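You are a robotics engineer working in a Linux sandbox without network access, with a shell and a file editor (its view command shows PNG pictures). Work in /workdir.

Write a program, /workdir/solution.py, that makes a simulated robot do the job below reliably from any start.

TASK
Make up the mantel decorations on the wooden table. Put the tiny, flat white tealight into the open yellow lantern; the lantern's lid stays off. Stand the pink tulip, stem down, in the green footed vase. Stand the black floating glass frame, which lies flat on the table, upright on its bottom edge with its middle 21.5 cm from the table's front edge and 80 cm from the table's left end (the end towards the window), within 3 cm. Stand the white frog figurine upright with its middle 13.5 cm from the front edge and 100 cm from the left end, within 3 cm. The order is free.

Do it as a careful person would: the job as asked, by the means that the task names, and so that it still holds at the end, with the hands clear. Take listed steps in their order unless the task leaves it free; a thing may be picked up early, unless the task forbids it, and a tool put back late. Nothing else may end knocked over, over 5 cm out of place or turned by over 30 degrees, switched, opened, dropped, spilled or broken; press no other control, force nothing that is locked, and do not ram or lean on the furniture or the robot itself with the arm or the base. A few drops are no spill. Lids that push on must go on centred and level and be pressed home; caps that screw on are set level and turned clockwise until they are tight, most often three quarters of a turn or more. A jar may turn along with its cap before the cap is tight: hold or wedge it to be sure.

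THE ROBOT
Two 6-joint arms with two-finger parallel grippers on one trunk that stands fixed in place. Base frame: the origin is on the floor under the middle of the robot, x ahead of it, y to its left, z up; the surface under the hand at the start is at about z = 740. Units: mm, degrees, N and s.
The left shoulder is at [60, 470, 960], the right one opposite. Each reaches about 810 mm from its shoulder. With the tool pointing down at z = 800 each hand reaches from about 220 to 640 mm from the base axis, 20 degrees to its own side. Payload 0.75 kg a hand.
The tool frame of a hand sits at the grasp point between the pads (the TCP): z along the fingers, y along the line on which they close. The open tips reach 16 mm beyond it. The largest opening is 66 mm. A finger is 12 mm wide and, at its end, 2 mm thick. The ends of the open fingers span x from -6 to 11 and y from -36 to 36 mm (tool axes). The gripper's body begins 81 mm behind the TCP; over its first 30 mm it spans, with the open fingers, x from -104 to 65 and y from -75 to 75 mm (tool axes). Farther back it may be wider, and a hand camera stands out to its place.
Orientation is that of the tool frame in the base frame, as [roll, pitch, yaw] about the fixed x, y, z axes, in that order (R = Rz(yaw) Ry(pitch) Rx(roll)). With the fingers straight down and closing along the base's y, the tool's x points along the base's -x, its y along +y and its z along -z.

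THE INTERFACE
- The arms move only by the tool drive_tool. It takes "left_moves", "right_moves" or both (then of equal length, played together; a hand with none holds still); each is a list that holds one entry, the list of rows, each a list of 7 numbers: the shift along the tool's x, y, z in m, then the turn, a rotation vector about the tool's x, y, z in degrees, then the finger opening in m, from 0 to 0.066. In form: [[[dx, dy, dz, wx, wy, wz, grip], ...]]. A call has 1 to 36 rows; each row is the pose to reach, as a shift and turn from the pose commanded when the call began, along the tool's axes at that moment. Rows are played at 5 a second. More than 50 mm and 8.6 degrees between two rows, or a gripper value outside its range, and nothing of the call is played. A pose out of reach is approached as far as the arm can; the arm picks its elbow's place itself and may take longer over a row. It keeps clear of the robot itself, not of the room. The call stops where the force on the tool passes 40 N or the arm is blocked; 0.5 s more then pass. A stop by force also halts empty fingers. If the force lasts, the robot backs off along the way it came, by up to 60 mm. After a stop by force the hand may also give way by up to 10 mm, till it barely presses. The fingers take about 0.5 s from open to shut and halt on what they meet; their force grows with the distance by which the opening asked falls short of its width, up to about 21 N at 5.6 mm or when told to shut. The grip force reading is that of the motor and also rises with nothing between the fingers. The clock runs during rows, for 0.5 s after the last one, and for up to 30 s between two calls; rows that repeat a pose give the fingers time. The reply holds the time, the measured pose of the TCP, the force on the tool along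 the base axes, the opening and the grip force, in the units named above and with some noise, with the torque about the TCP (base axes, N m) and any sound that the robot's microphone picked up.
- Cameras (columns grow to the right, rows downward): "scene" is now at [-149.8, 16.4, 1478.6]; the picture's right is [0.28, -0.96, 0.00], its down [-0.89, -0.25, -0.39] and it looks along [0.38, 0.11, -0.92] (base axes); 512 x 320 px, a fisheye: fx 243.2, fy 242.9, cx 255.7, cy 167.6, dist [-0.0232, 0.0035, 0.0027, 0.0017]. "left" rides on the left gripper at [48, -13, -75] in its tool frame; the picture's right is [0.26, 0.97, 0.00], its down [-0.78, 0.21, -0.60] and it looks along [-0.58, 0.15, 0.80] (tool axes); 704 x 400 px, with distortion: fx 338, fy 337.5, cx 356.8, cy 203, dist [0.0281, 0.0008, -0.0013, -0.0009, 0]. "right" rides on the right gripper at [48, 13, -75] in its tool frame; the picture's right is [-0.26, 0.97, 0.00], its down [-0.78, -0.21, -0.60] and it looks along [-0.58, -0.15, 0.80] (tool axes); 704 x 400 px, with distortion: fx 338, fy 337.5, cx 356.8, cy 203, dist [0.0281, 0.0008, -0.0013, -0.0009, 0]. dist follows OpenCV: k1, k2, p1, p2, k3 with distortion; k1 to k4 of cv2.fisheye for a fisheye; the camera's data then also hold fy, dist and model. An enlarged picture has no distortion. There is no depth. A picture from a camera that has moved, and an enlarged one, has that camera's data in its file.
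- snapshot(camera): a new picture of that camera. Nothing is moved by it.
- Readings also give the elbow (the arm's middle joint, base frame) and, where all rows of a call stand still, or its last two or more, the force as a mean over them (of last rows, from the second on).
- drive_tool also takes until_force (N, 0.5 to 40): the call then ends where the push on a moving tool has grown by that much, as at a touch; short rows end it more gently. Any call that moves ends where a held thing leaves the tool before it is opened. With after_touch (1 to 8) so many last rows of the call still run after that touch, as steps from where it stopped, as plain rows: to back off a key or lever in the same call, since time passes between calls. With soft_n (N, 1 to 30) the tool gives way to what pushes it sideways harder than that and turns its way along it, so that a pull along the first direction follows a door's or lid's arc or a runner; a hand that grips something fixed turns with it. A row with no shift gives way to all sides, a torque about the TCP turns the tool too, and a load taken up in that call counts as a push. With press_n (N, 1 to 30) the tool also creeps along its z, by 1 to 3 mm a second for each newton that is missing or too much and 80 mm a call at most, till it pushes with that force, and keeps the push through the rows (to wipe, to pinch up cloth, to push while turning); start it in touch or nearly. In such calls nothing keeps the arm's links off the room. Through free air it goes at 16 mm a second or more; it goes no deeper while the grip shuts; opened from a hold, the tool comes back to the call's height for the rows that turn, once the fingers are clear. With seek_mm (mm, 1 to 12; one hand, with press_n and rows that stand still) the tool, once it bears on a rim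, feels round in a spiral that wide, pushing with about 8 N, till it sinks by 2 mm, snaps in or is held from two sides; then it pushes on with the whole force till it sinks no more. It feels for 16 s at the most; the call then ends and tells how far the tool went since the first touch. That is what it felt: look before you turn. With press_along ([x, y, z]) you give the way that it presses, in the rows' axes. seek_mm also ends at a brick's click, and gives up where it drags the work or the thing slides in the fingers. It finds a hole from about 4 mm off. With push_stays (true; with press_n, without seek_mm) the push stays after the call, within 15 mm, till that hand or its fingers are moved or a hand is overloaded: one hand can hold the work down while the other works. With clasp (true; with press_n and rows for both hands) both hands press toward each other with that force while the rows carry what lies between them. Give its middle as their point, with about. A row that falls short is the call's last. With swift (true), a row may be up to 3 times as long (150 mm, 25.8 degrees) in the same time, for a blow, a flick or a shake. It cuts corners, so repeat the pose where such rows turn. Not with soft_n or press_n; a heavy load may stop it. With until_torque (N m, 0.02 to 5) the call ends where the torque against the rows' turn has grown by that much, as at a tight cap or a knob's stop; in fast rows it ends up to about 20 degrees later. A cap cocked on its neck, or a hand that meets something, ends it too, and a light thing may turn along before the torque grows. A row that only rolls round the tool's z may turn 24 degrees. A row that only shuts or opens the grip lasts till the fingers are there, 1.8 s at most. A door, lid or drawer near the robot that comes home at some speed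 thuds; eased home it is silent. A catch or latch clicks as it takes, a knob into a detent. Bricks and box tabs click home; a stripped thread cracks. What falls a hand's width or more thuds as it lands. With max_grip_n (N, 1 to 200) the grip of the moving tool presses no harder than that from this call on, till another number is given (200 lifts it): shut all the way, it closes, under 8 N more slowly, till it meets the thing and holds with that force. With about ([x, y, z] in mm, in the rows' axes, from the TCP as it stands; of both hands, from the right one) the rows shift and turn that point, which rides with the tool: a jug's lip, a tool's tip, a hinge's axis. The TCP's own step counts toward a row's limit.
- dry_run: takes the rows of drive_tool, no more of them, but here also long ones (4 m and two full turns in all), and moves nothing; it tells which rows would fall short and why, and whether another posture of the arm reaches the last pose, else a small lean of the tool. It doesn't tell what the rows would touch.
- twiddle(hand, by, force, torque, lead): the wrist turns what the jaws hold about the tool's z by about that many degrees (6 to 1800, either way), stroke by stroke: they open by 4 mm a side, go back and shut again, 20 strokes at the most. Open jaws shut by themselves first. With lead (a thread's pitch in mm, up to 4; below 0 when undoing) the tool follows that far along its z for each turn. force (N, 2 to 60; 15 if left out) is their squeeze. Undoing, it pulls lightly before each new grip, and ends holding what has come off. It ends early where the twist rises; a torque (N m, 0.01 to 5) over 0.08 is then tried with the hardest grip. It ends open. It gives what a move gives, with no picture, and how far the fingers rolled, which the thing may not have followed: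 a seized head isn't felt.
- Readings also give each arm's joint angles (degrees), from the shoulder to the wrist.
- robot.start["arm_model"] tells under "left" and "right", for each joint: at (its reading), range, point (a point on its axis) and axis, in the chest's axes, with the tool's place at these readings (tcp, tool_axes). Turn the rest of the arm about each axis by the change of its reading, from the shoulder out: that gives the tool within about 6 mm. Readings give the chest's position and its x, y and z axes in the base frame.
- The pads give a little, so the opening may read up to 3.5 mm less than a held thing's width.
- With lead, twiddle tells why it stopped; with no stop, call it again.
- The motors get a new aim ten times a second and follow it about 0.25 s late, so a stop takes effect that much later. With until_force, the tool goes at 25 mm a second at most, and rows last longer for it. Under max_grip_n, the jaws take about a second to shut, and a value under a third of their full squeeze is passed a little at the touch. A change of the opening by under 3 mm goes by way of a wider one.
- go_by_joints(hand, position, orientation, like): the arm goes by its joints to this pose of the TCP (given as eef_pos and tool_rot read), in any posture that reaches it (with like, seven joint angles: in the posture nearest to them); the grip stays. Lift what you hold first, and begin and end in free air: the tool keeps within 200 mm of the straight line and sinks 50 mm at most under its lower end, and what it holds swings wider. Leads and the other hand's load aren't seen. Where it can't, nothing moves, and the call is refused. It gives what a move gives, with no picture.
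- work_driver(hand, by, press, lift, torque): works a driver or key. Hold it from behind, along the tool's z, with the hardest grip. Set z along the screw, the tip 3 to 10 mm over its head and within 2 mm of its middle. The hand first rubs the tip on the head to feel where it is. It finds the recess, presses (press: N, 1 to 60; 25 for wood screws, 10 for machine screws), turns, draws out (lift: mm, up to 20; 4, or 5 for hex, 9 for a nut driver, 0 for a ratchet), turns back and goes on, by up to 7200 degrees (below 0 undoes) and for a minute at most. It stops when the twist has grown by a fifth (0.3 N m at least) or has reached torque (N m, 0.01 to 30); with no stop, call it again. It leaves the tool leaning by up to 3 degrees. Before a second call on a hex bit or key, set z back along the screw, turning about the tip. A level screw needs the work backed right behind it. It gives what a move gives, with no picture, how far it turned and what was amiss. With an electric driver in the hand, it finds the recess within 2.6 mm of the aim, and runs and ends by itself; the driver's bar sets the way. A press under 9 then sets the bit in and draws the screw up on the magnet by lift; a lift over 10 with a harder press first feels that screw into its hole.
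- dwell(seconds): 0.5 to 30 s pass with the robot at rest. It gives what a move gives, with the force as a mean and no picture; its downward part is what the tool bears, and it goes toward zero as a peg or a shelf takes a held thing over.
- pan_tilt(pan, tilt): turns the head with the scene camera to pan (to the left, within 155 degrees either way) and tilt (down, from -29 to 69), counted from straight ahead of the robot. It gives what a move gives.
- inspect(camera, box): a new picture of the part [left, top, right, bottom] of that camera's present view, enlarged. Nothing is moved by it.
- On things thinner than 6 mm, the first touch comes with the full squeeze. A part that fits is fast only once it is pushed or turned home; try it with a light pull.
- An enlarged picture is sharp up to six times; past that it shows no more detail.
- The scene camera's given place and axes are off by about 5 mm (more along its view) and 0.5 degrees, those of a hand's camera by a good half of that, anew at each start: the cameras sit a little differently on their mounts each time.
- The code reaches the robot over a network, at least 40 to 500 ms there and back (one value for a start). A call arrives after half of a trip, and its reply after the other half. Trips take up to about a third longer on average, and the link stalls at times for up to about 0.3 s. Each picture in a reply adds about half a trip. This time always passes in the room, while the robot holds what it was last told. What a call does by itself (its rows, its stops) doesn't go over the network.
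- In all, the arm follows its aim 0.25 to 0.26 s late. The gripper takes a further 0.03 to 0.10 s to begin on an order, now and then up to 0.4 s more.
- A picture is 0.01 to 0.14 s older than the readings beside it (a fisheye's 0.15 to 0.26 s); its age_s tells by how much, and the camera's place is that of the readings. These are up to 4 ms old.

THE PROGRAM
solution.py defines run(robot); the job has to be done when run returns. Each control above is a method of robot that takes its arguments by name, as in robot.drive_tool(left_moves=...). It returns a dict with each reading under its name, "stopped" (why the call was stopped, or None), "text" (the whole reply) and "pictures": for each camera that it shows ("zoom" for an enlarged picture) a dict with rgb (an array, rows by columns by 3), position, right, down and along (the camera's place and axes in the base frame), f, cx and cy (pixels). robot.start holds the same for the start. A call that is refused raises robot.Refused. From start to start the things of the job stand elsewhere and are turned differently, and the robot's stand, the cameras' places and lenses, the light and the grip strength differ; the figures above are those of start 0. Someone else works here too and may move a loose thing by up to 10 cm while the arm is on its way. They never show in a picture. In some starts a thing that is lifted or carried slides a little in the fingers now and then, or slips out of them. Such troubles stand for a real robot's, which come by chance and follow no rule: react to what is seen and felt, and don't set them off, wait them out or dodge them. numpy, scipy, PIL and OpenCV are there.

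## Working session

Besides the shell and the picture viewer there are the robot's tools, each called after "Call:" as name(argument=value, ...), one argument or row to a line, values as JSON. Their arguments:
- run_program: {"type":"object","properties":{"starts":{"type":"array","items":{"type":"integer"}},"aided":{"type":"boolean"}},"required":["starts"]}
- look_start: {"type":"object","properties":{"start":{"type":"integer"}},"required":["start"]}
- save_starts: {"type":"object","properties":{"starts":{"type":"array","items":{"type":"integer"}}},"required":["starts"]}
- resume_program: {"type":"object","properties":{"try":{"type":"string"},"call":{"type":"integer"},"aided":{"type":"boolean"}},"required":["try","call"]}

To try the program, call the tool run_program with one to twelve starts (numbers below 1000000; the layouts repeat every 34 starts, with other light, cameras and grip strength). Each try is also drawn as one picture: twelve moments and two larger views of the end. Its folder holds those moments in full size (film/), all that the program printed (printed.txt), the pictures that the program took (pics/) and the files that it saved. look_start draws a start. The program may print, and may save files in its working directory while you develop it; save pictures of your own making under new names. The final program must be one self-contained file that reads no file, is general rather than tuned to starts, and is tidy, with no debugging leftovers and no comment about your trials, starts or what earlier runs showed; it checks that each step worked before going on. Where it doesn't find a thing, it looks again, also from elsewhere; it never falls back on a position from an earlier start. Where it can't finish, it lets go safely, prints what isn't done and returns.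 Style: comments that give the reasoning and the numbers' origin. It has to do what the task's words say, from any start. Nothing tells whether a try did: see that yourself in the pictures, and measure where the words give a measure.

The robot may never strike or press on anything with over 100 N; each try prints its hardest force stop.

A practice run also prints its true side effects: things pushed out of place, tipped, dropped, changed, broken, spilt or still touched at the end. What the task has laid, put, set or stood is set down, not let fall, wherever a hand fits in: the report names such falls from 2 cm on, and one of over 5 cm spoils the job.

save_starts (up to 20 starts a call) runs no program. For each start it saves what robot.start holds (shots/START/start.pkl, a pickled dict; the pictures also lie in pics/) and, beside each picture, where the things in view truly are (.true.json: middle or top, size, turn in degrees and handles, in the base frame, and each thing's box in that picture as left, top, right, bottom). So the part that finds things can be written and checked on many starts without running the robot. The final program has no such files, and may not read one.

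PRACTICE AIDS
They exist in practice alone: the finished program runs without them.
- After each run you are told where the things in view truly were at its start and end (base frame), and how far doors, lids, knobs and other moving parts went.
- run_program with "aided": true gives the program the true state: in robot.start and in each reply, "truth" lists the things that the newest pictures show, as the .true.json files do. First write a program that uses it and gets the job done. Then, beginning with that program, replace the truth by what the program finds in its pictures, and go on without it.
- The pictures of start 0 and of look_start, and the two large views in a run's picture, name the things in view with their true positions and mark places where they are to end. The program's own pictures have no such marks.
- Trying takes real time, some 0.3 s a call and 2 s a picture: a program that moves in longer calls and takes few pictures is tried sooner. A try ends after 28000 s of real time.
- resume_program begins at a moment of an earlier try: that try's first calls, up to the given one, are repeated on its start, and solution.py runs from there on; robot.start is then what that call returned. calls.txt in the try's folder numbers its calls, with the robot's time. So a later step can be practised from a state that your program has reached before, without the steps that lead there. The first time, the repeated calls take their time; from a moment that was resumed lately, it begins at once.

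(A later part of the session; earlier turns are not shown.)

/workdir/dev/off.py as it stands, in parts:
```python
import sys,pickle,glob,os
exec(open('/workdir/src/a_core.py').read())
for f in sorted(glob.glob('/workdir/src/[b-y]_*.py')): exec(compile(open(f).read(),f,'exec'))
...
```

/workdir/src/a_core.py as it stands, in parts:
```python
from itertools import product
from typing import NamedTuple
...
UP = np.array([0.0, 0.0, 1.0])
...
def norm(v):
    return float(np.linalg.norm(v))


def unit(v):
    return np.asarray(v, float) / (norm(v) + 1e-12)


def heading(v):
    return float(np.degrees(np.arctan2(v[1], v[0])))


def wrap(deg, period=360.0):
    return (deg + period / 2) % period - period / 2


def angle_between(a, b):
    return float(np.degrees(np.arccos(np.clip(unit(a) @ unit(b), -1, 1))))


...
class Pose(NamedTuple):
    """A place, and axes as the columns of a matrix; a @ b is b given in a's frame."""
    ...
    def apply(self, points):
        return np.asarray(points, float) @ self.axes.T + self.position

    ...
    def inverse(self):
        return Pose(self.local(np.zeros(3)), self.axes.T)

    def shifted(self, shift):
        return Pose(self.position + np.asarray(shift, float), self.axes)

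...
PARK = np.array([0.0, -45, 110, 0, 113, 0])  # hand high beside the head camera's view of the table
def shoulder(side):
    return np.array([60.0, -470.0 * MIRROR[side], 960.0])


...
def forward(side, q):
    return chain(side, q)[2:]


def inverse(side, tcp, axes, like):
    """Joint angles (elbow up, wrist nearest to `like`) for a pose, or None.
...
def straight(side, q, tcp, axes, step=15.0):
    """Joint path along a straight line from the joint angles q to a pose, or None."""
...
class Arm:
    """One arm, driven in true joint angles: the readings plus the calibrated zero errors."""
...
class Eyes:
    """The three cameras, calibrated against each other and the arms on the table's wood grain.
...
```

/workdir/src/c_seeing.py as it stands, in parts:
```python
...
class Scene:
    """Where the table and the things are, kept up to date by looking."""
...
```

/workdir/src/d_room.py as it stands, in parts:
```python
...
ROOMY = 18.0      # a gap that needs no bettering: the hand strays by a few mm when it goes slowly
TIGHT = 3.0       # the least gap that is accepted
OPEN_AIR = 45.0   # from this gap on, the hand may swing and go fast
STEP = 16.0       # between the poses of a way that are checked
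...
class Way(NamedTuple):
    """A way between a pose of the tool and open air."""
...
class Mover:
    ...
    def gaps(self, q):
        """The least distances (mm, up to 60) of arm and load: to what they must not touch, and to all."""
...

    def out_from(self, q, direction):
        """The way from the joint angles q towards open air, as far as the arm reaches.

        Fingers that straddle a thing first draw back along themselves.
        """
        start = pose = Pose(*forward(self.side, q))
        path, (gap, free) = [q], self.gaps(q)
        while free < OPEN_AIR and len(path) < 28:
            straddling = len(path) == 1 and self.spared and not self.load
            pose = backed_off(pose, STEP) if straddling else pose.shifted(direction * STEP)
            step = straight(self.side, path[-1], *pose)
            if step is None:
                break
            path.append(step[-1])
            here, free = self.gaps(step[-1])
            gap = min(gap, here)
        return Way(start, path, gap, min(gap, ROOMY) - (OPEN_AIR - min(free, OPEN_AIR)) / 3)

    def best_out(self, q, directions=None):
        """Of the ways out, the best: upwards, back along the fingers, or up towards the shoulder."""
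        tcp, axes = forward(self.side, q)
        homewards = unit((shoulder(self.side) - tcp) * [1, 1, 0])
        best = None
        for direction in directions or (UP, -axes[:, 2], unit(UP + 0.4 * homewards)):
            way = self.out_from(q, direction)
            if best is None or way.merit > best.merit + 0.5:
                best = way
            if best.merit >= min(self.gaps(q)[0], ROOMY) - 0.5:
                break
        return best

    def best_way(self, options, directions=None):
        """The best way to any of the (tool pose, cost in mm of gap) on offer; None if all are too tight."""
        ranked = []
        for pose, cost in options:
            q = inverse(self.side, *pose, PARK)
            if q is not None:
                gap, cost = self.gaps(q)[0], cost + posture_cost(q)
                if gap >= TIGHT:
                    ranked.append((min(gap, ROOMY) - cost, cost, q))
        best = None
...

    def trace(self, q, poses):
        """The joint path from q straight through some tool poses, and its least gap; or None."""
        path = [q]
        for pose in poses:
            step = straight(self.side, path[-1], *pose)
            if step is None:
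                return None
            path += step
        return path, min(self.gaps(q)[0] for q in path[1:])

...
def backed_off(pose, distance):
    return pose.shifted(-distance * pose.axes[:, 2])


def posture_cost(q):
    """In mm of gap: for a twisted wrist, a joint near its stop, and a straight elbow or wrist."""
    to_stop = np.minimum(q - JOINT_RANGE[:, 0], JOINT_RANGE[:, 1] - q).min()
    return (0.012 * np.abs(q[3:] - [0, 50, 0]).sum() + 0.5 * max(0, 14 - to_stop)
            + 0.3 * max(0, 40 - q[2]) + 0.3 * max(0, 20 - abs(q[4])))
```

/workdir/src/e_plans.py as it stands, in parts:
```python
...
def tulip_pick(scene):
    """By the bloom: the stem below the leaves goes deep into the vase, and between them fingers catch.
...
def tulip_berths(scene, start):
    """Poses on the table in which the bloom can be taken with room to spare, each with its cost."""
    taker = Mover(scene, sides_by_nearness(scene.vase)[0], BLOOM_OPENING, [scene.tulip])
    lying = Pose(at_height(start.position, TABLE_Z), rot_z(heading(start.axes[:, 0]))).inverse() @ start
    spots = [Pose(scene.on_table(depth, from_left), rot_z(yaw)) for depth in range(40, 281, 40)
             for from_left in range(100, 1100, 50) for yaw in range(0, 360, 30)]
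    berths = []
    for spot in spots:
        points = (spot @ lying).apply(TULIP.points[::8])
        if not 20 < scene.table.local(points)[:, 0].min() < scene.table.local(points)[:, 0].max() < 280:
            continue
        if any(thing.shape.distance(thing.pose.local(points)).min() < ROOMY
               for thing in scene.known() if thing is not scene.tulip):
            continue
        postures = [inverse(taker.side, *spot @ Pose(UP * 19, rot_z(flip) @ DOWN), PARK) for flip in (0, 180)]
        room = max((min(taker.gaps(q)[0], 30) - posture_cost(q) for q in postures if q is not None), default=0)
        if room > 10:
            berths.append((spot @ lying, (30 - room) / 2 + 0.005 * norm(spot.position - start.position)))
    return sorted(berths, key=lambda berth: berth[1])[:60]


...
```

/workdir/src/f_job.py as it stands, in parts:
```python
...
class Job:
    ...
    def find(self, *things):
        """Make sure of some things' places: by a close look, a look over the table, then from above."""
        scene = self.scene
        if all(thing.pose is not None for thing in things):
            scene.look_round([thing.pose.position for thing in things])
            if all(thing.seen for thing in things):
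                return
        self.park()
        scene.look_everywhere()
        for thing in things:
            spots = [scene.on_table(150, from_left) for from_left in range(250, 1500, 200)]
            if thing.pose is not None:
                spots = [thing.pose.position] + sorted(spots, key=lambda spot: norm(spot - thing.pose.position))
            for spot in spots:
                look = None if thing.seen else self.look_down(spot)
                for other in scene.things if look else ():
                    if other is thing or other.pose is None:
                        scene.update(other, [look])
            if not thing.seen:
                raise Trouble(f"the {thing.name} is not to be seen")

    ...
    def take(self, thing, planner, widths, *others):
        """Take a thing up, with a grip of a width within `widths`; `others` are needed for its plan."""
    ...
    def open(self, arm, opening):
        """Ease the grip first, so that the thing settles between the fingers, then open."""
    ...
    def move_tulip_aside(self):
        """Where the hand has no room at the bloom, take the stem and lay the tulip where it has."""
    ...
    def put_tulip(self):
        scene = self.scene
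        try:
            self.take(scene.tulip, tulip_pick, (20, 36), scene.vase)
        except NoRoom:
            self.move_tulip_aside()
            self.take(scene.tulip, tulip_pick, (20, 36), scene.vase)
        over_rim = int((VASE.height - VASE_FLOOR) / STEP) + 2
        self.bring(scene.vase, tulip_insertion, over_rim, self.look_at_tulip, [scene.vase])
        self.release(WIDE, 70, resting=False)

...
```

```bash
sub('/workdir/src/e_plans.py','raise Trouble(f"no hand has room','raise NoRoom(f"no hand has room')
sub('/workdir/src/e_plans.py','class Pick(NamedTuple):','''class NoRoom(Trouble):
    """No grasp leaves the hand enough room."""


class Pick(NamedTuple):''')
sub('/workdir/src/c_seeing.py','class Scene:','''def nearest_rest(thing):
    """The pose of rest on the table that is nearest to the thing's pose."""
    rest = max(thing.shape.rests, key=lambda rest: rest.axes[2] @ thing.pose.axes[2])
    turned = thing.pose.axes @ rest.axes.T
    yaw = 0 if thing.shape.is_round else heading([turned[0, 0] + turned[1, 1], turned[1, 0] - turned[0, 1]])
    return Pose(at_height(thing.pose.position, TABLE_Z), rot_z(yaw)) @ rest


class Scene:''')
s=open('/workdir/dev/plan_all.py').read()
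s=s.replace(" dir {angle_between(w.direction,UP):.0f}","").replace("carrier(S,p.side,th,p.grasp,36 if name=='teal' else 30)","Mover(S,p.side,36,(),th,p.grasp)")
s=s.replace("            p=pk(S); t1","""            try: p=pk(S)
            except NoRoom:
                if name!='tulip': raise
                p=stem_pick(S); w=tulip_laying(S,p.side,p.grasp,tulip_berths(S,th.pose))
                print(f'  STEM {time.time()-t:.1f}s',p.side,p.grasp.position,desc(p.way)); th.pose=w.pose@p.grasp.inverse(); print('    lay',th.pose.position,round(heading(th.pose.axes[:,0])),desc(w))
                c=Mover(S,p.side,10,(),th,p.grasp); o=c.best_out(p.way.path[0]); print('    out gap %.0f'%o.gap,len(c.route(o.path[-1],w.path[-1])))
                p=pk(S)
            t1""")
s=s.replace("    for name,th,pk in (","    for name,th,pk in (").replace("        t=time.time()\n","        t=time.time()\n        if os.environ.get('ONLY') and name not in os.environ['ONLY']:\n            if name=='teal': th.pose=S.lantern.pose\n            continue\n")
open('/workdir/dev/plan_all.py','w').write(s)
EOF
(ONLY=tulip python dev/plan_all.py $(seq 0 16) > /tmp/p1.txt 2>&1 &  ONLY=tulip python dev/plan_all.py $(seq 17 33) > /tmp/p2.txt 2>&1; wait); cat /tmp/p1.txt /tmp/p2.txt | cut -c1-170
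```

```text
START 0
  tulip left 1.4s gap 17 m 16 tilt 20 hd 0 xh -180 z 760 n12 q [28, 38, 97, -20, 29, 44]
       put gap 20 m 14 tilt 107 hd -80 xh -80 z 1002 n13 q [-21, 33, 109, 92, 110, -140] | lift gap 0 n11 routes 35 78
START 1
  tulip left 2.4s gap 16 m 13 tilt 20 hd 0 xh -0 z 760 n12 q [25, 30, 114, -26, 19, -132]
       put gap 20 m 16 tilt 107 hd -50 xh 130 z 1002 n13 q [-49, 13, 156, 84, 108, 11] | lift gap 0 n12 routes 77 117
START 2
  STEM 2.8s left [-169.5   -5.8    9.9] gap 21 m 16 tilt 0 hd 172 xh 0 z 756 n14 q [26, 29, 114, 0, 37, -154]
    lay [345. 700. 755.] -150 gap 20 m 14 tilt 0 hd -160 xh -150 z 756 n7 q [-37, 52, 67, 0, 61, -7]
    out gap 0 81
  tulip left 3.6s gap 28 m 18 tilt 0 hd -145 xh -150 z 760 n6 q [-39, 27, 117, 0, 36, -9]
       put gap 60 m 16 tilt 87 hd -40 xh -40 z 1003 n13 q [-37, 6, 136, 99, 80, 37] | lift gap 20 n5 routes 34 52
START 3
  STEM 3.1s left [-149.5   -7.1    8.8] gap 20 m 16 tilt 0 hd -36 xh 0 z 756 n13 q [40, 24, 123, 0, 32, -140]
    lay [245. 650. 755.] -150 gap 20 m 14 tilt 0 hd -151 xh -150 z 756 n6 q [-40, 32, 107, 0, 41, -10]
    out gap 0 85
  tulip left 4.3s gap 28 m 18 tilt 0 hd -136 xh -150 z 760 n6 q [-44, 15, 141, 0, 24, -14]
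       put gap 60 m 16 tilt 87 hd -60 xh -60 z 1003 n13 q [-18, 5, 138, 98, 80, 36] | lift gap 20 n5 routes 38 54
START 4
  STEM 2.7s left [-149.5   -7.1    8.8] gap 25 m 18 tilt 0 hd 160 xh -180 z 756 n12 q [25, 31, 109, 0, 40, 25]
    lay [385.  -0. 755.] -90 gap 18 m 14 tilt 0 hd 113 xh 90 z 756 n12 q [45, 38, 95, 0, 47, -45]
    out gap 0 42
  tulip left 3.5s gap 31 m 16 tilt 0 hd -170 xh 90 z 760 n6 q [55, 60, 50, 0, 70, -35]
       put gap 52 m 16 tilt 87 hd -20 xh 160 z 1003 n13 q [-22, -11, 158, -48, -63, 24] | lift gap 19 n5 routes 52 79
START 5
  tulip left 2.2s gap 16 m 14 tilt 20 hd 0 xh -0 z 760 n9 q [25, 30, 114, -26, 19, -132]
       put gap 20 m 16 tilt 107 hd -50 xh 130 z 1002 n13 q [-40, 20, 137, 96, 106, 23] | lift gap 0 n11 routes 75 118
START 6
  tulip left 2.5s gap 12 m 11 tilt 20 hd 0 xh -180 z 760 n12 q [25, 44, 84, -15, 35, 36]
       put gap 20 m 15 tilt 107 hd -80 xh -80 z 1002 n13 q [-16, 38, 99, 98, 106, -135] | lift gap 0 n15 routes 39 74
START 7
  tulip left 0.8s gap 17 m 16 tilt 20 hd 0 xh -180 z 760 n13 q [25, 44, 84, -15, 35, 36]
       put gap 20 m 16 tilt 107 hd -20 xh -20 z 1002 n13 q [-6, 21, 136, -25, -86, 10] | lift gap 0 n16 routes 39 67
START 8
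  tulip left 1.9s gap 9 m 8 tilt 25 hd -35 xh -175 z 764 n13 q [20, 41, 90, 16, 25, 10]
       put gap 25 m 14 tilt 107 hd -85 xh -88 z 1000 n13 q [-20, 38, 99, 92, 112, -134] | lift gap 0 n15 routes 36 69
START 9
  tulip left 0.8s gap 17 m 16 tilt 20 hd 0 xh -180 z 760 n9 q [20, 41, 90, -13, 30, 30]
       put gap 20 m 16 tilt 107 hd -20 xh -20 z 1002 n13 q [-19, 22, 133, -37, -87, 16] | lift gap 0 n11 routes 39 67
START 10
  STEM 3.1s left [-169.5   -5.8    9.9] gap 17 m 17 tilt 0 hd -28 xh -180 z 756 n13 q [25, 17, 139, 0, 24, 25]
    lay [285. 550. 755.] 90 gap 27 m 14 tilt 0 hd 42 xh -90 z 756 n7 q [21, 15, 143, 0, 22, 111]
    out gap 0 62
  tulip left 3.8s gap 38 m 17 tilt 0 hd -135 xh -90 z 760 n6 q [-20, 13, 145, 0, 22, 70]
       put gap 52 m 16 tilt 87 hd -10 xh 170 z 1003 n13 q [-12, -12, 159, -27, -57, 14] | lift gap 38 n4 routes 38 73
START 11
  tulip left 2.3s gap 16 m 8 tilt 25 hd -35 xh 5 z 764 n7 q [8, 32, 110, 36, 19, 159]
       put gap 25 m 16 tilt 107 hd -35 xh 142 z 1000 n13 q [-64, 17, 148, 86, 109, 17] | lift gap 0 n7 routes 86 57
START 12
  tulip left 3.3s gap 16 m 12 tilt 25 hd -35 xh 5 z 764 n5 q [8, 32, 110, 36, 19, 159]
       put gap 25 m 16 tilt 107 hd -45 xh 132 z 1000 n13 q [-47, 19, 142, 94, 107, 21] | lift gap 0 n7 routes 91 63
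START 13
  tulip left 3.3s gap 13 m 11 tilt 21 hd -21 xh 3 z 761 n13 q [25, 36, 101, -4, 22, -150]
       put gap 22 m 16 tilt 107 hd -58 xh 121 z 1001 n13 q [-25, 22, 134, 103, 103, 25] | lift gap 0 n12 routes 79 116
START 14
  tulip left 2.0s gap 15 m 11 tilt 25 hd -35 xh 5 z 764 n9 q [22, 35, 103, -162, -18, 9]
       put gap 25 m 16 tilt 107 hd -55 xh 122 z 1000 n13 q [-41, 14, 157, 87, 108, 10] | lift gap 0 n9 routes 86 147
START 15
  tulip left 1.7s gap 17 m 16 tilt 20 hd 0 xh -180 z 760 n12 q [25, 44, 84, -15, 35, 36]
       put gap 20 m 15 tilt 107 hd -80 xh -80 z 1002 n13 q [-22, 40, 94, 95, 110, -131] | lift gap 0 n11 routes 39 73
START 16
  tulip left 1.7s gap 4 m 4 tilt 10 hd 0 xh -180 z 760 n14 q [26, 41, 88, -7, 42, 31]
       put gap 36 m 16 tilt 97 hd -20 xh -20 z 1002 n13 q [1, 1, 158, -20, -77, 7] | lift gap 0 n16 routes 37 61
START 17
  tulip left 1.1s gap 17 m 16 tilt 20 hd 0 xh -180 z 760 n13 q [28, 38, 97, -20, 29, 44]
       put gap 20 m 15 tilt 107 hd -80 xh -80 z 1002 n13 q [-23, 35, 105, 91, 111, -138] | lift gap 0 n17 routes 34 76
START 18
  tulip left 1.7s gap 16 m 11 tilt 25 hd -35 xh 5 z 764 n11 q [18, 28, 119, -141, -12, -17]
       put gap 25 m 16 tilt 107 hd -45 xh 132 z 1000 n13 q [-48, 17, 146, 93, 107, 18] | lift gap 0 n11 routes 86 149
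START 19
  tulip left 1.2s gap 16 m 14 tilt 20 hd 0 xh 0 z 760 n9 q [32, 33, 109, -26, 24, -126]
       put gap 20 m 16 tilt 107 hd -60 xh 120 z 1002 n13 q [-27, 19, 141, 99, 105, 21] | lift gap 0 n11 routes 71 115
START 20
  tulip left 1.8s gap 16 m 14 tilt 20 hd 0 xh -0 z 760 n9 q [25, 30, 114, -26, 19, -132]
       put gap 20 m 16 tilt 107 hd -50 xh 130 z 1002 n13 q [-35, 19, 140, 100, 104, 21] | lift gap 0 n11 routes 75 118
START 21
  tulip left 0.8s gap 9 m 8 tilt 18 hd 56 xh 177 z 764 n12 q [29, 53, 64, -20, 62, 37]
       put gap 38 m 16 tilt 97 hd -15 xh -9 z 1002 n13 q [9, 12, 140, -6, -69, 2] | lift gap 0 n11 routes 46 67
START 22
  tulip left 5.4s gap 14 m 12 tilt 20 hd 0 xh 0 z 760 n13 q [22, 35, 103, -18, 24, -142]
       put gap 20 m 16 tilt 107 hd -50 xh 130 z 1002 n13 q [-39, 19, 141, 97, 106, 21] | lift gap 0 n12 routes 79 117
START 23
  tulip left 2.5s gap 16 m 13 tilt 25 hd -35 xh 5 z 764 n11 q [14, 39, 95, -158, -24, -2]
       put gap 25 m 16 tilt 107 hd -55 xh 122 z 1000 n13 q [-33, 24, 130, 100, 104, 28] | lift gap 0 n11 routes 86 150
START 24
  tulip left 3.2s gap 16 m 13 tilt 20 hd 0 xh 0 z 760 n9 q [18, 28, 119, -23, 16, -141]
       put gap 20 m 16 tilt 107 hd -40 xh 140 z 1002 n13 q [-43, 23, 132, 104, 102, 26] | lift gap 0 n11 routes 80 130
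START 25
  tulip left 1.2s gap 16 m 14 tilt 20 hd 0 xh 0 z 760 n12 q [28, 38, 97, -20, 29, -136]
       put gap 20 m 16 tilt 107 hd -60 xh 120 z 1002 n13 q [-35, 19, 140, 92, 108, 22] | lift gap 0 n12 routes 75 114
START 26
  tulip left 0.8s gap 4 m 3 tilt 21 hd -21 xh -177 z 761 n14 q [33, 50, 72, -7, 37, 39]
       put gap 22 m 16 tilt 107 hd -18 xh -19 z 1001 n13 q [19, 22, 133, 1, -83, 0] | lift gap 0 n14 routes 42 62
START 27
  tulip left 1.4s gap 16 m 14 tilt 20 hd 0 xh 0 z 760 n9 q [20, 41, 90, -13, 30, -150]
       put gap 20 m 16 tilt 107 hd -50 xh 130 z 1002 n13 q [-31, 23, 132, 105, 101, 26] | lift gap 0 n11 routes 80 117
START 28
  tulip left 4.6s gap 15 m 13 tilt 20 hd 0 xh 0 z 760 n12 q [22, 35, 103, -18, 24, -142]
       put gap 20 m 16 tilt 107 hd -50 xh 130 z 1002 n13 q [-32, 21, 136, 104, 102, 23] | lift gap 0 n12 routes 79 116
START 29
  tulip left 1.4s gap 16 m 14 tilt 20 hd 0 xh 0 z 760 n12 q [25, 44, 84, -15, 35, -144]
       put gap 20 m 16 tilt 107 hd -60 xh 120 z 1002 n13 q [-31, 17, 144, 94, 107, 19] | lift gap 0 n12 routes 78 111
START 30
  STEM 3.1s left [-149.5   -7.1    8.8] gap 26 m 17 tilt 0 hd -36 xh -180 z 756 n12 q [40, 24, 123, 0, 32, 40]
    lay [245. 150. 755.] -120 gap 33 m 15 tilt 0 hd 147 xh 60 z 756 n11 q [36, 22, 129, 0, 30, -84]
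    out gap 0 74
  tulip left 3.7s gap 47 m 17 tilt 0 hd 125 xh 60 z 760 n6 q [60, 27, 116, 0, 37, -60]
       put gap 52 m 16 tilt 87 hd -20 xh 160 z 1003 n13 q [-14, -14, 161, -40, -61, 21] | lift gap 33 n10 routes 39 93
START 31
  tulip left 1.3s gap 16 m 14 tilt 20 hd 0 xh 0 z 760 n12 q [22, 35, 103, -18, 24, -142]
       put gap 20 m 16 tilt 107 hd -50 xh 130 z 1002 n13 q [-32, 20, 138, 104, 103, 22] | lift gap 0 n11 routes 79 115
START 32
  STEM 4.8s left [-193.5   -4.    12.2] gap 18 m 15 tilt 15 hd -0 xh 0 z 757 n8 q [52, 18, 138, -41, 18, -89]
    lay [285. 250. 755.] 90 gap 53 m 14 tilt 15 hd 90 xh 90 z 757 n4 q [64, 49, 73, -7, 71, -23]
    out gap 0 69
  tulip left 5.5s gap 26 m 17 tilt 0 hd -36 xh 90 z 760 n10 q [44, 21, 129, 0, 30, -46]
       put gap 60 m 16 tilt 87 hd -80 xh -80 z 1003 n13 q [-29, 3, 140, 73, 98, 34] | lift gap 26 n10 routes 30 81
START 33
  tulip left 5.1s gap 15 m 12 tilt 21 hd -21 xh 3 z 761 n12 q [19, 34, 105, 3, 19, -162]
       put gap 22 m 16 tilt 107 hd -48 xh 131 z 1001 n13 q [-45, 14, 153, 91, 107, 13] | lift gap 0 n11 routes 83 117
```

```bash
cd /workdir && cat > dev/ed.py <<'EOF'
def sub(path, old, new, count=1):
    path='/workdir/src/'+path if not path.startswith('/') else path
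    s=open(path).read()
    assert s.count(old)>=1, (path, old)
    open(path,'w').write(s.replace(old,new,count))
def between(path, start, end, new):
    path='/workdir/src/'+path if not path.startswith('/') else path
    s=open(path).read(); a=s.index(start); b=s.index(end,a) if end else len(s)
    open(path,'w').write(s[:a]+new+s[b:])
A,B,C,D,E,F='a_core.py','b_shapes.py','c_seeing.py','d_room.py','e_plans.py','f_job.py'
EOF
python - <<'EOF'
exec(open('/workdir/dev/ed.py').read())
between(D,'    def out_from','    def trace','''    def out_from(self, q, direction):
        """The way from the joint angles q towards open air, as far as the arm reaches.

        Fingers that straddle a thing, or point down, first draw back along themselves.
        """
        start = pose = Pose(*forward(self.side, q))
        drawing = start.axes[2, 2] < -0.7 or self.spared and not self.load
        path, gap, free = [q], 60.0, self.gaps(q)[1]
        while free < OPEN_AIR and len(path) < 28:
            pose = backed_off(pose, STEP) if drawing and len(path) == 1 else pose.shifted(direction * STEP)
            step = straight(self.side, path[-1], *pose)
            if step is None:
                break
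            path.append(step[-1])
            here, free = self.gaps(step[-1])
            gap = min(gap, here)
        return Way(start, path, gap, min(gap, ROOMY) - (OPEN_AIR - min(free, OPEN_AIR)) / 3)

    def best_out(self, q, directions=None, enough=ROOMY):
        """Of the ways out, the best: upwards, back along the fingers, or up and towards the robot."""
        tcp, axes = forward(self.side, q)
        homewards = unit((shoulder(self.side) - tcp) * [1, 1, 0])
        best = None
        for direction in directions or (UP, -axes[:, 2], unit(UP - [0.3, 0, 0]), unit(UP + 0.4 * homewards)):
            way = self.out_from(q, direction)
            if best is None or way.merit > best.merit + 0.5:
                best = way
            if best.merit >= enough - 0.5:
                break
        return best

    def best_way(self, options, directions=None):
        """The best way to any of the (tool pose, cost in mm of gap) on offer; None if all are too tight."""
        ranked = []
        for pose, cost in options:
            q = inverse(self.side, *pose, PARK)
            if q is not None:
                gap = min(self.gaps(q)[0], ROOMY)
                if gap >= TIGHT:
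                    ranked.append((gap, cost + posture_cost(q), q))
        best = None
        for gap, cost, q in sorted(ranked, key=lambda entry: entry[1] - entry[0]):
            if best is not None and gap - cost <= best.merit:
                break
            way = self.best_out(q, directions, gap)
            way = way._replace(gap=min(way.gap, gap), merit=min(way.merit, gap) - cost)
            if way.gap >= TIGHT and (best is None or way.merit > best.merit):
                best = way
        return best

''')
between(F,'''        scene = self.scene
        try:
            self.take(scene.tulip, tulip_pick''','''        over_rim =''','''        scene = self.scene
        self.find(scene.tulip, scene.vase)
        try:
            cramped = tulip_pick(scene).way.gap < 7   # the hand and the vessels are each known to 3 mm
        except NoRoom:
            cramped = True
        if cramped:
            with suppress(NoRoom):
                self.move_tulip_aside()
        self.take(scene.tulip, tulip_pick, (20, 36), scene.vase)
''')
sub(A,'from itertools import product','from contextlib import suppress\nfrom itertools import product')
sub(E,'0.005 * norm(spot','0.01 * norm(spot')
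EOF
cat > dev/wrap.py <<'EOF'


# ===== development wrapper
import time as _time, pickle as _pk, traceback as _tb
np.set_printoptions(linewidth=200,suppress=True,precision=1)
_S={'truth':{}, 't':0, 'n':0, 'calls':0, 'ind':0}
_NAMES={'tealight':'tealight','lantern':'ceramic lantern','vase':'footed vase','tulip':'silk tulip','frame':'floating frame','frog':'frog figurine'}
class _Proxy:
    def __init__(s,r): s._r=r
    def __getattr__(s,k):
        v=getattr(s._r,k)
        if k in('start','Refused'): return v
        def f(**kw):
            o=v(**kw); _S['t']=o.get('time',_S['t']); _S['calls']+=1
            if o.get('stopped'): _log('STOPPED',k,o['stopped'])
            for line in o.get('text','').split('\n'):
                if any(w in line.lower() for w in('sound','thud','heard','click')): _log('SOUND',line[:150])
            for t in o.get('truth') or []:
                if t['name']=='floating frame' and t['size'][0]!=167: continue
                old=_S['truth'].get(t['name']); _S['truth'][t['name']]=t
                if old and t['name'] in _NAMES.values() and 'centre' in t and (norm(np.subtract(old['centre'],t['centre']))>2.5 or abs(old['tilt']-t['tilt'])>2):
                    _log('   truth',t['name'],old['centre'],'->',t['centre'],'yaw',t['yaw'],'tilt',t['tilt'])
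            return o
        return f
def _log(*a): print('%5.0f #%d'%(_S['t'],_S['calls']),' '*_S['ind'],*a,flush=True)
def _mid(th):
    if th.name=='tulip': return th.pose.apply([-105,-1,0])
    return th.pose.position
def _err(th):
    t=_S['truth'].get(_NAMES.get(th.name))
    if th.pose is None: return 'NONE'
    return _mid(th)[:2]-t['centre'][:2] if t else _mid(th)[:2]
def _patch():
    def trace(cls,name,fmt=lambda r:r,args=lambda *a:''):
        f=getattr(cls,name) if isinstance(cls,type) else globals()[name]
        def g(*a,**k):
            t0=_time.time(); _S['ind']+=1
            try: r=f(*a,**k)
            except Trouble as e: _S['ind']-=1; _log(name,'TROUBLE',e); raise
            _S['ind']-=1; _log(name,args(*a),'->',fmt(r),'(%.0fs)'%(_time.time()-t0)); return r
        if isinstance(cls,type): setattr(cls,name,g)
        else: globals()[name]=g
    way=lambda w: w and 'gap %.0f tilt %.0f n%d q%s'%(w.gap,angle_between(w.pose.axes[:,2],-UP),len(w.path),np.round(w.path[0]).astype(int).tolist())
    for n in('tealight_done','tulip_done','frame_done','frog_done','put_tealight','put_tulip','put_frame','put_frog','recover','move_tulip_aside','look_at_tulip'): trace(Job,n)
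    trace(Job,'come_in',args=lambda s,a,m,w,t,*r:f'{t.name} {way(w)} miss {a.tcp-w.pose.position} F {a.force}')
    trace(Job,'take',lambda h:f'{h.arm.side} w {h.width:.1f} grasp {h.grasp.position}')
    trace(Job,'release'); trace(Job,'look_down',lambda r:r is not None)
    trace(Scene,'fit_held_tulip',lambda m:'seen %.2f pur %.2f spill %.2f'%m[2:]+f' mid {m.pose.apply([-105,-1,0])} tilt {angle_between(m.pose.axes[:,0],UP):.0f}',lambda s,a,l:f'was {_mid(s.tulip)} true {[_S["truth"].get("silk tulip",{}).get(k) for k in ("centre","tilt")]}')
    up=Scene.update; pend=[]
    def update(s,th,looks):
        before=th.pose; up(s,th,looks); e=_err(th)
        moved=0 if before is None or th.pose is None else norm(th.pose.position-before.position)
        if th.name!='lid' and (isinstance(e,str) or (norm(e)>4 and _S['truth']) or moved>4 or before is None) or th.name=='lid' and moved>6: _log('   upd',th.name,'seen' if th.seen else 'hidden','err' if _S['truth'] else 'at',e,'moved %.0f'%moved,'' if th.pose is None else 'yaw %.0f'%heading(th.pose.axes[:,0]))
    Scene.update=update
    lk=Scene._look
    def look(s,cam,view,parts):
        _S['n']+=1
        d=dict(view.__dict__); d['rgb']=cv2.imencode('.png',view.rgb)[1]
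        _pk.dump(dict(cam=cam,view=d,parts=parts,wood=s.wood.get(cam),truth=dict(_S['truth']),things={t.name:(t.pose and tuple(t.pose),t.resting) for t in s.things},table=tuple(s.table) if hasattr(s,'table') else None,arms={k:(a.q,a.width) for k,a in s.arms.items()}),open('look_%04d.pkl'%_S['calls'],'wb'))
        return lk(s,cam,view,parts)
    Scene._look=look
    fo=Arm.follow
    def follow(a,path,*r,**k):
        fo(a,path,*r,**k); e=a.q-path[-1]
        if abs(e).max()>2.5 or norm(a.force)>26: _log('   follow miss',a.side,e,'F',a.force)
    Arm.follow=follow
    ca=Eyes.calibrate
    def cal(s):
        r=ca(s); _log('calib rms %.2f n%d'%(r,len(s.sightings)),s.error,[(a.zero,a.mount[:3]) for a in s.arms.values()]); return r
    Eyes.calibrate=cal
    si=Scene.__init__
    def init(s,e):
        si(s,e); t=_S['truth'].get('framing table'); _log('table',s.table.position[:2],'%.2f'%heading(s.table.axes[:,0]),'true',t and np.array(t['top'][:2])+[-320,900])
    Scene.__init__=init
_run=run
def run(robot):
    _patch(); t0=_time.time()
    try: _run(_Proxy(robot))
    except Exception: print(_tb.format_exc())
    _log('real %.0f'%(_time.time()-t0))
EOF
cat > mk.sh <<'EOF'
cd /workdir; if [ "$1" = dev ]; then cat src/*.py dev/wrap.py > solution.py; else cat src/*.py > solution.py; fi; python -m py_compile solution.py && python -m pyflakes solution.py 2>/dev/null; wc -l solution.py
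EOF
sh mk.sh dev; ONLY=tulip python dev/plan_all.py 0 3 16 | cut -c1-170
```

```text
1968 solution.py
START 0
  tulip left 1.6s gap 17 m 16 tilt 20 hd 0 xh -180 z 760 n12 q [28, 38, 97, -20, 29, 44]
       put gap 18 m 14 tilt 107 hd -80 xh -80 z 1002 n13 q [-21, 33, 109, 92, 110, -140] | lift gap 6 n15 routes 35 77
START 3
  STEM 3.9s left [-169.5   -5.8    9.9] gap 18 m 17 tilt 0 hd 144 xh -180 z 756 n11 q [42, 23, 127, 0, 31, 42]
    lay [285.  50. 755.] -90 gap 18 m 13 tilt 0 hd 12 xh 90 z 756 n12 q [49, 24, 125, 0, 32, -41]
    out gap 0 54
  tulip left 4.7s gap 18 m 18 tilt 0 hd 127 xh 90 z 760 n12 q [62, 41, 88, 0, 51, -28]
       put gap 18 m 16 tilt 87 hd -20 xh 160 z 1003 n13 q [9, -11, 159, -14, -55, 7] | lift gap 27 n12 routes 38 66
START 16
  tulip left 2.1s gap 4 m 4 tilt 10 hd 0 xh -180 z 760 n14 q [26, 41, 88, -7, 42, 31]
       put gap 18 m 16 tilt 97 hd -20 xh -20 z 1002 n13 q [1, 1, 158, -20, -77, 7] | lift gap 3 n16 routes 37 61
```

Call:
run_program(
  starts=[0,3],
  aided=true,
)

```text
start 0: the program ran to its end; ended at 494 s after 309 calls; force stops 0; side effects: none; picture: runs/013_start0/film.png
truly, at the start (base frame, mm): tealight middle [350.0, 417.0, 748.0], turned -89.0 degrees; ceramic lantern middle [393.0, 147.0, 848.0], turned 119.0 degrees; silk tulip middle [416.0, 259.0, 751.0], turned -90.0 degrees; footed vase middle [462.0, 419.0, 828.0], turned 161.0 degrees; floating frame middle [404.0, -180.0, 755.0], turned 90.0 degrees; framing table top [575.0, -150.0, 740.0], turned -90.0 degrees; frog figurine middle [375.0, -340.0, 790.0], turned -90.0 degrees; glazed poppy photo middle [403.0, -180.0, 756.0], turned 90.0 degrees; floating frame pane middle [403.0, -180.0, 754.0], turned 90.0 degrees
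truly, at the end (base frame, mm): tealight middle [394.0, 147.0, 753.0], turned -179.0 degrees; ceramic lantern middle [393.0, 147.0, 848.0], turned 119.0 degrees; silk tulip middle [420.0, 245.0, 751.0], turned -80.0 degrees; footed vase middle [462.0, 419.0, 828.0], turned 161.0 degrees; floating frame middle [459.0, -49.0, 854.0], turned 90.0 degrees; frog figurine middle [385.0, -250.0, 790.0], turned -90.0 degrees
truly, parts that move: green candle key slides from 0 (shut) to 2 (open) mm: -0 at the start, -0 to -0 on the way, -0 at the end; cream candle key slides from 0 (shut) to 2 (open) mm: -0 at the start, -0 to -0 on the way, -0 at the end; minute hand turns from 0 (shut) to 360 (open) degrees: 0 at the start, 0 to 0 on the way, 0 at the end; second hand turns from 0 (shut) to 360 (open) degrees: -0 at the start, -0 to -0 on the way, -0 at the end; hour hand turns from 0 (shut) to 360 (open) degrees: -0 at the start, -0 to -0 on the way, -0 at the end; left framing table drawer slides from 0 (shut) to 685 (open) mm: 0 at the start, 0 to 0 on the way, 0 at the end; right framing table drawer slides from 0 (shut) to 685 (open) mm: 0 at the start, 0 to 0 on the way, 0 at the end
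433 #265      upd lantern seen err [-3.4  3.2] moved 3 yaw 0
  433 #265  frame_done  -> True (5s)
  433 #266  frog_done  -> True (2s)
  433 #267      upd lantern seen err [-4.2  1.8] moved 2 yaw 0
  433 #267      upd tulip seen err [5.3 1.6] moved 1 yaw 11
  444 #268       follow miss left [-0.1 -0.2  0.5  0.  -0.3 -0.2] F [-25.5  20.3 -12.7]
  445 #270   look_down  -> True (8s)
  445 #270  tealight_done  -> True (10s)
  445 #270  tulip_done  -> False (0s)
  445 #271      upd lantern seen err [-3.1  2.7] moved 1 yaw 0
  445 #271      upd vase seen err [-2.5  3.1] moved 2 yaw 0
  445 #271      upd tulip seen err [5.7 2. ] moved 1 yaw 11
  445 #272       upd lantern seen err [-3.5  2.7] moved 0 yaw 0
  445 #272       upd vase seen err [-2.8  3. ] moved 0 yaw 0
  445 #272       upd tulip seen err [4.6 1.9] moved 1 yaw 11
  454 #276        upd lantern seen err [-4.2  2.1] moved 1 yaw 0
  454 #276        upd vase seen err [-4.3  2.1] moved 2 yaw 0
  454 #276        upd tulip seen err [4.3 1.7] moved 1 yaw 11
  460 #281        upd lantern seen err [-3.   3.4] moved 2 yaw 0
  460 #281        upd tulip seen err [4.4 1.9] moved 0 yaw 11
  465 #284    come_in tulip gap 11 tilt 20 n13 q[29, 38, 96, -24, 32, 59] miss [-0.4  0.2  1. ] F [-13.1   6.4   7.3] -> True (18s)
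  466 #285       truth silk tulip [419.0, 246.0, 751.0] -> [420.0, 245.0, 755.0] yaw -79.0 tilt 89
  469 #288   take TROUBLE the fingers closed to 16 mm: that is not the tulip
  469 #288  put_tulip TROUBLE the fingers closed to 16 mm: that is not the tulip
Putting the tulip into the vase: the fingers closed to 16 mm: that is not the tulip.
  478 #300      upd lantern seen err [-4.5  1.8] moved 2 yaw 0
  478 #300      upd vase seen err [-4.   1.6] moved 2 yaw 0
  478 #300      upd tulip seen err [4.6 1.9] moved 1 yaw 11
  478 #300  recover  -> None (22s)
  478 #301      upd lantern seen err [-3.4  2.4] moved 1 yaw 0
  478 #301  frame_done  -> True (4s)
  478 #302  frog_done  -> True (2s)
  478 #303      upd lantern seen err [-4.   1.9] moved 1 yaw 0
  478 #303      upd tulip seen err [4.3 2.1] moved 0 yaw 11
  488 #304       follow miss left [ 0.6 -0.  -0.  -0.2  0.   0.4] F [-24.8  19.6 -11.4]
  489 #306   look_down  -> True (5s)
  489 #306  tealight_done  -> True (7s)
  489 #306  tulip_done  -> False (0s)
  494 #308      upd lantern seen err [-3.4  2.5] moved 1 yaw 0
  494 #308  frame_done  -> True (5s)
  494 #309  frog_done  -> True (3s)
Not done: putting the tulip into the vase.
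  494 #309  real 925

start 3: the program ran to its end; ended at 232 s after 108 calls; force stops 0; side effects: none; picture: runs/013_start3/film.png
truly, at the start (base frame, mm): tealight middle [290.0, 366.0, 748.0], turned -146.0 degrees; ceramic lantern middle [403.0, 138.0, 848.0], turned 15.0 degrees; silk tulip middle [366.0, 259.0, 751.0], turned -90.0 degrees; footed vase middle [410.0, 371.0, 828.0], turned -155.0 degrees; floating frame middle [354.0, -180.0, 755.0], turned 90.0 degrees; framing table top [525.0, -150.0, 740.0], turned -90.0 degrees; frog figurine middle [443.0, -425.0, 790.0], turned -90.0 degrees; glazed poppy photo middle [353.0, -180.0, 756.0], turned 90.0 degrees; floating frame pane middle [353.0, -180.0, 754.0], turned 90.0 degrees; top rail middle [457.0, -180.0, 755.0], turned 90.0 degrees
truly, at the end (base frame, mm): tealight middle [402.0, 139.0, 753.0], turned 124.0 degrees; ceramic lantern middle [403.0, 138.0, 848.0], turned 15.0 degrees; silk tulip middle [366.0, 259.0, 751.0], turned -90.0 degrees; footed vase middle [410.0, 371.0, 828.0], turned -155.0 degrees; floating frame middle [354.0, -180.0, 755.0], turned 90.0 degrees; framing table top [525.0, -150.0, 740.0], turned -90.0 degrees; frog figurine middle [443.0, -425.0, 790.0], turned -90.0 degrees; flameless candle middle [530.0, 270.0, 791.0], turned -90.0 degrees; green candle key middle [520.0, 380.0, 760.0], slid to -0.0 (shut 0.0, open 2.0); flameless candle middle [550.0, 380.0, 806.0], turned -90.0 degrees; autumn print middle [570.0, 100.0, 741.0]; lantern lid middle [350.0, 600.0, 790.0], turned -90.0 degrees; felt buffing block middle [560.0, 520.0, 757.0], turned -10.0 degrees; lavender picture middle [705.0, 400.0, 849.0], turned -90.0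 degrees; glazed poppy photo middle [353.0, -180.0, 756.0], turned 90.0 degrees; floating frame pane middle [353.0, -180.0, 754.0], turned 90.0 degrees
truly, parts that move: cream candle key slides from 0 (shut) to 2 (open) mm: -0 at the start, -0 to -0 on the way, -0 at the end; green candle key slides from 0 (shut) to 2 (open) mm: -0 at the start, -0 to -0 on the way, -0 at the end; minute hand turns from 0 (shut) to 360 (open) degrees: 0 at the start, 0 to 0 on the way, 0 at the end; second hand turns from 0 (shut) to 360 (open) degrees: -0 at the start, -0 to -0 on the way, -0 at the end; hour hand turns from 0 (shut) to 360 (open) degrees: -0 at the start, -0 to -0 on the way, -0 at the end
 #78       upd tulip seen err [ 8.8 -7.5] moved 0 yaw 0
  186 #79       truth tealight [400.0, 140.0, 1012.0] -> [401.0, 140.0, 994.0] yaw 124.0 tilt 0
  187 #80       truth tealight [401.0, 140.0, 994.0] -> [399.0, 141.0, 999.0] yaw 124.0 tilt 1
  188 #81       truth tealight [399.0, 141.0, 999.0] -> [401.0, 140.0, 997.0] yaw 124.0 tilt 0
  188 #83       upd lantern seen err [ 1.9 -8.3] moved 0 yaw 0
  188 #83       upd tulip seen err [ 9.  -7.4] moved 0 yaw -0
  190 #84       truth tealight [401.0, 140.0, 997.0] -> [400.0, 139.0, 964.0] yaw 124.0 tilt 1
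  192 #85       truth tealight [400.0, 139.0, 964.0] -> [402.0, 139.0, 948.0] yaw 124.0 tilt 1
  192 #85   come_in lantern gap 14 tilt 10 n5 q[45, 19, 84, 0, 67, -1] miss [ 0.9  0.5 -1.4] F [ 2.8 -2.8  5.9] -> True (23s)
  193 #86   SOUND heard: thud
  193 #86      truth tealight [402.0, 139.0, 948.0] -> [402.0, 139.0, 753.0] yaw 124.0 tilt 0
  198 #89  put_tealight  -> None (92s)
  198 #89  tulip_done  -> False (0s)
  198 #90      upd lantern seen err [ 2.4 -6.5] moved 2 yaw 0
  198 #90      upd vase seen err [ 4.4 -7.9] moved 2 yaw 0
  198 #90      upd tulip seen err [ 8.5 -7.3] moved 1 yaw 0
  198 #91        upd lantern seen err [ 1.7 -6.1] moved 1 yaw 0
  198 #91        upd vase seen err [ 3.2 -8.9] moved 2 yaw 0
  198 #91        upd tulip seen err [ 9.2 -7.2] moved 1 yaw -0
  211 #95         upd lantern seen err [ 1.4 -7.1] moved 1 yaw 0
  211 #95         upd vase seen err [ 2.  -9.1] moved 1 yaw 0
  211 #95         upd tulip seen err [ 8.5 -7.2] moved 1 yaw 0
  217 #101         upd lantern seen err [ 0.7 -7.1] moved 1 yaw 0
  217 #101         upd vase seen err [ 1.8 -9.5] moved 1 yaw 0
  217 #101         upd tulip seen err [ 6.7 -7.2] moved 2 yaw -0
  219 #102         follow miss left [ -0.2  -6.9  -0.1  13.5   1.5 -15.2] F [ 3.1 -3.7  3.2]
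  221 #103         follow miss left [ -0.   -8.    0.7  15.7   2.2 -17.7] F [ 2.1 -2.4  5.5]
  224 #104         follow miss left [ -0.   -7.7   0.3  15.4   2.5 -17.3] F [-4.7  7.   5.8]
  226 #105         follow miss left [ -0.1  -7.9   0.2  14.7   2.  -16.8] F [-1.6  0.5  5.1]
  230 #106         follow miss left [ -0.2  -8.9   1.   17.1   1.7 -18.9] F [-6.2  5.5  4.3]
  230 #106     come_in tulip gap 18 tilt 30 n5 q[54, 23, 137, -87, 24, -43] miss [-3.7  3.6 40.4] F [-6.2  5.5  4.3] -> True (35s)
  231 #107    take  -> left w 0.0 grasp [-156.5   -3.7   50.3] (56s)
The job is not finished: row 1 steps farther than a row can; nothing moved.
  231 #107    real 418
```

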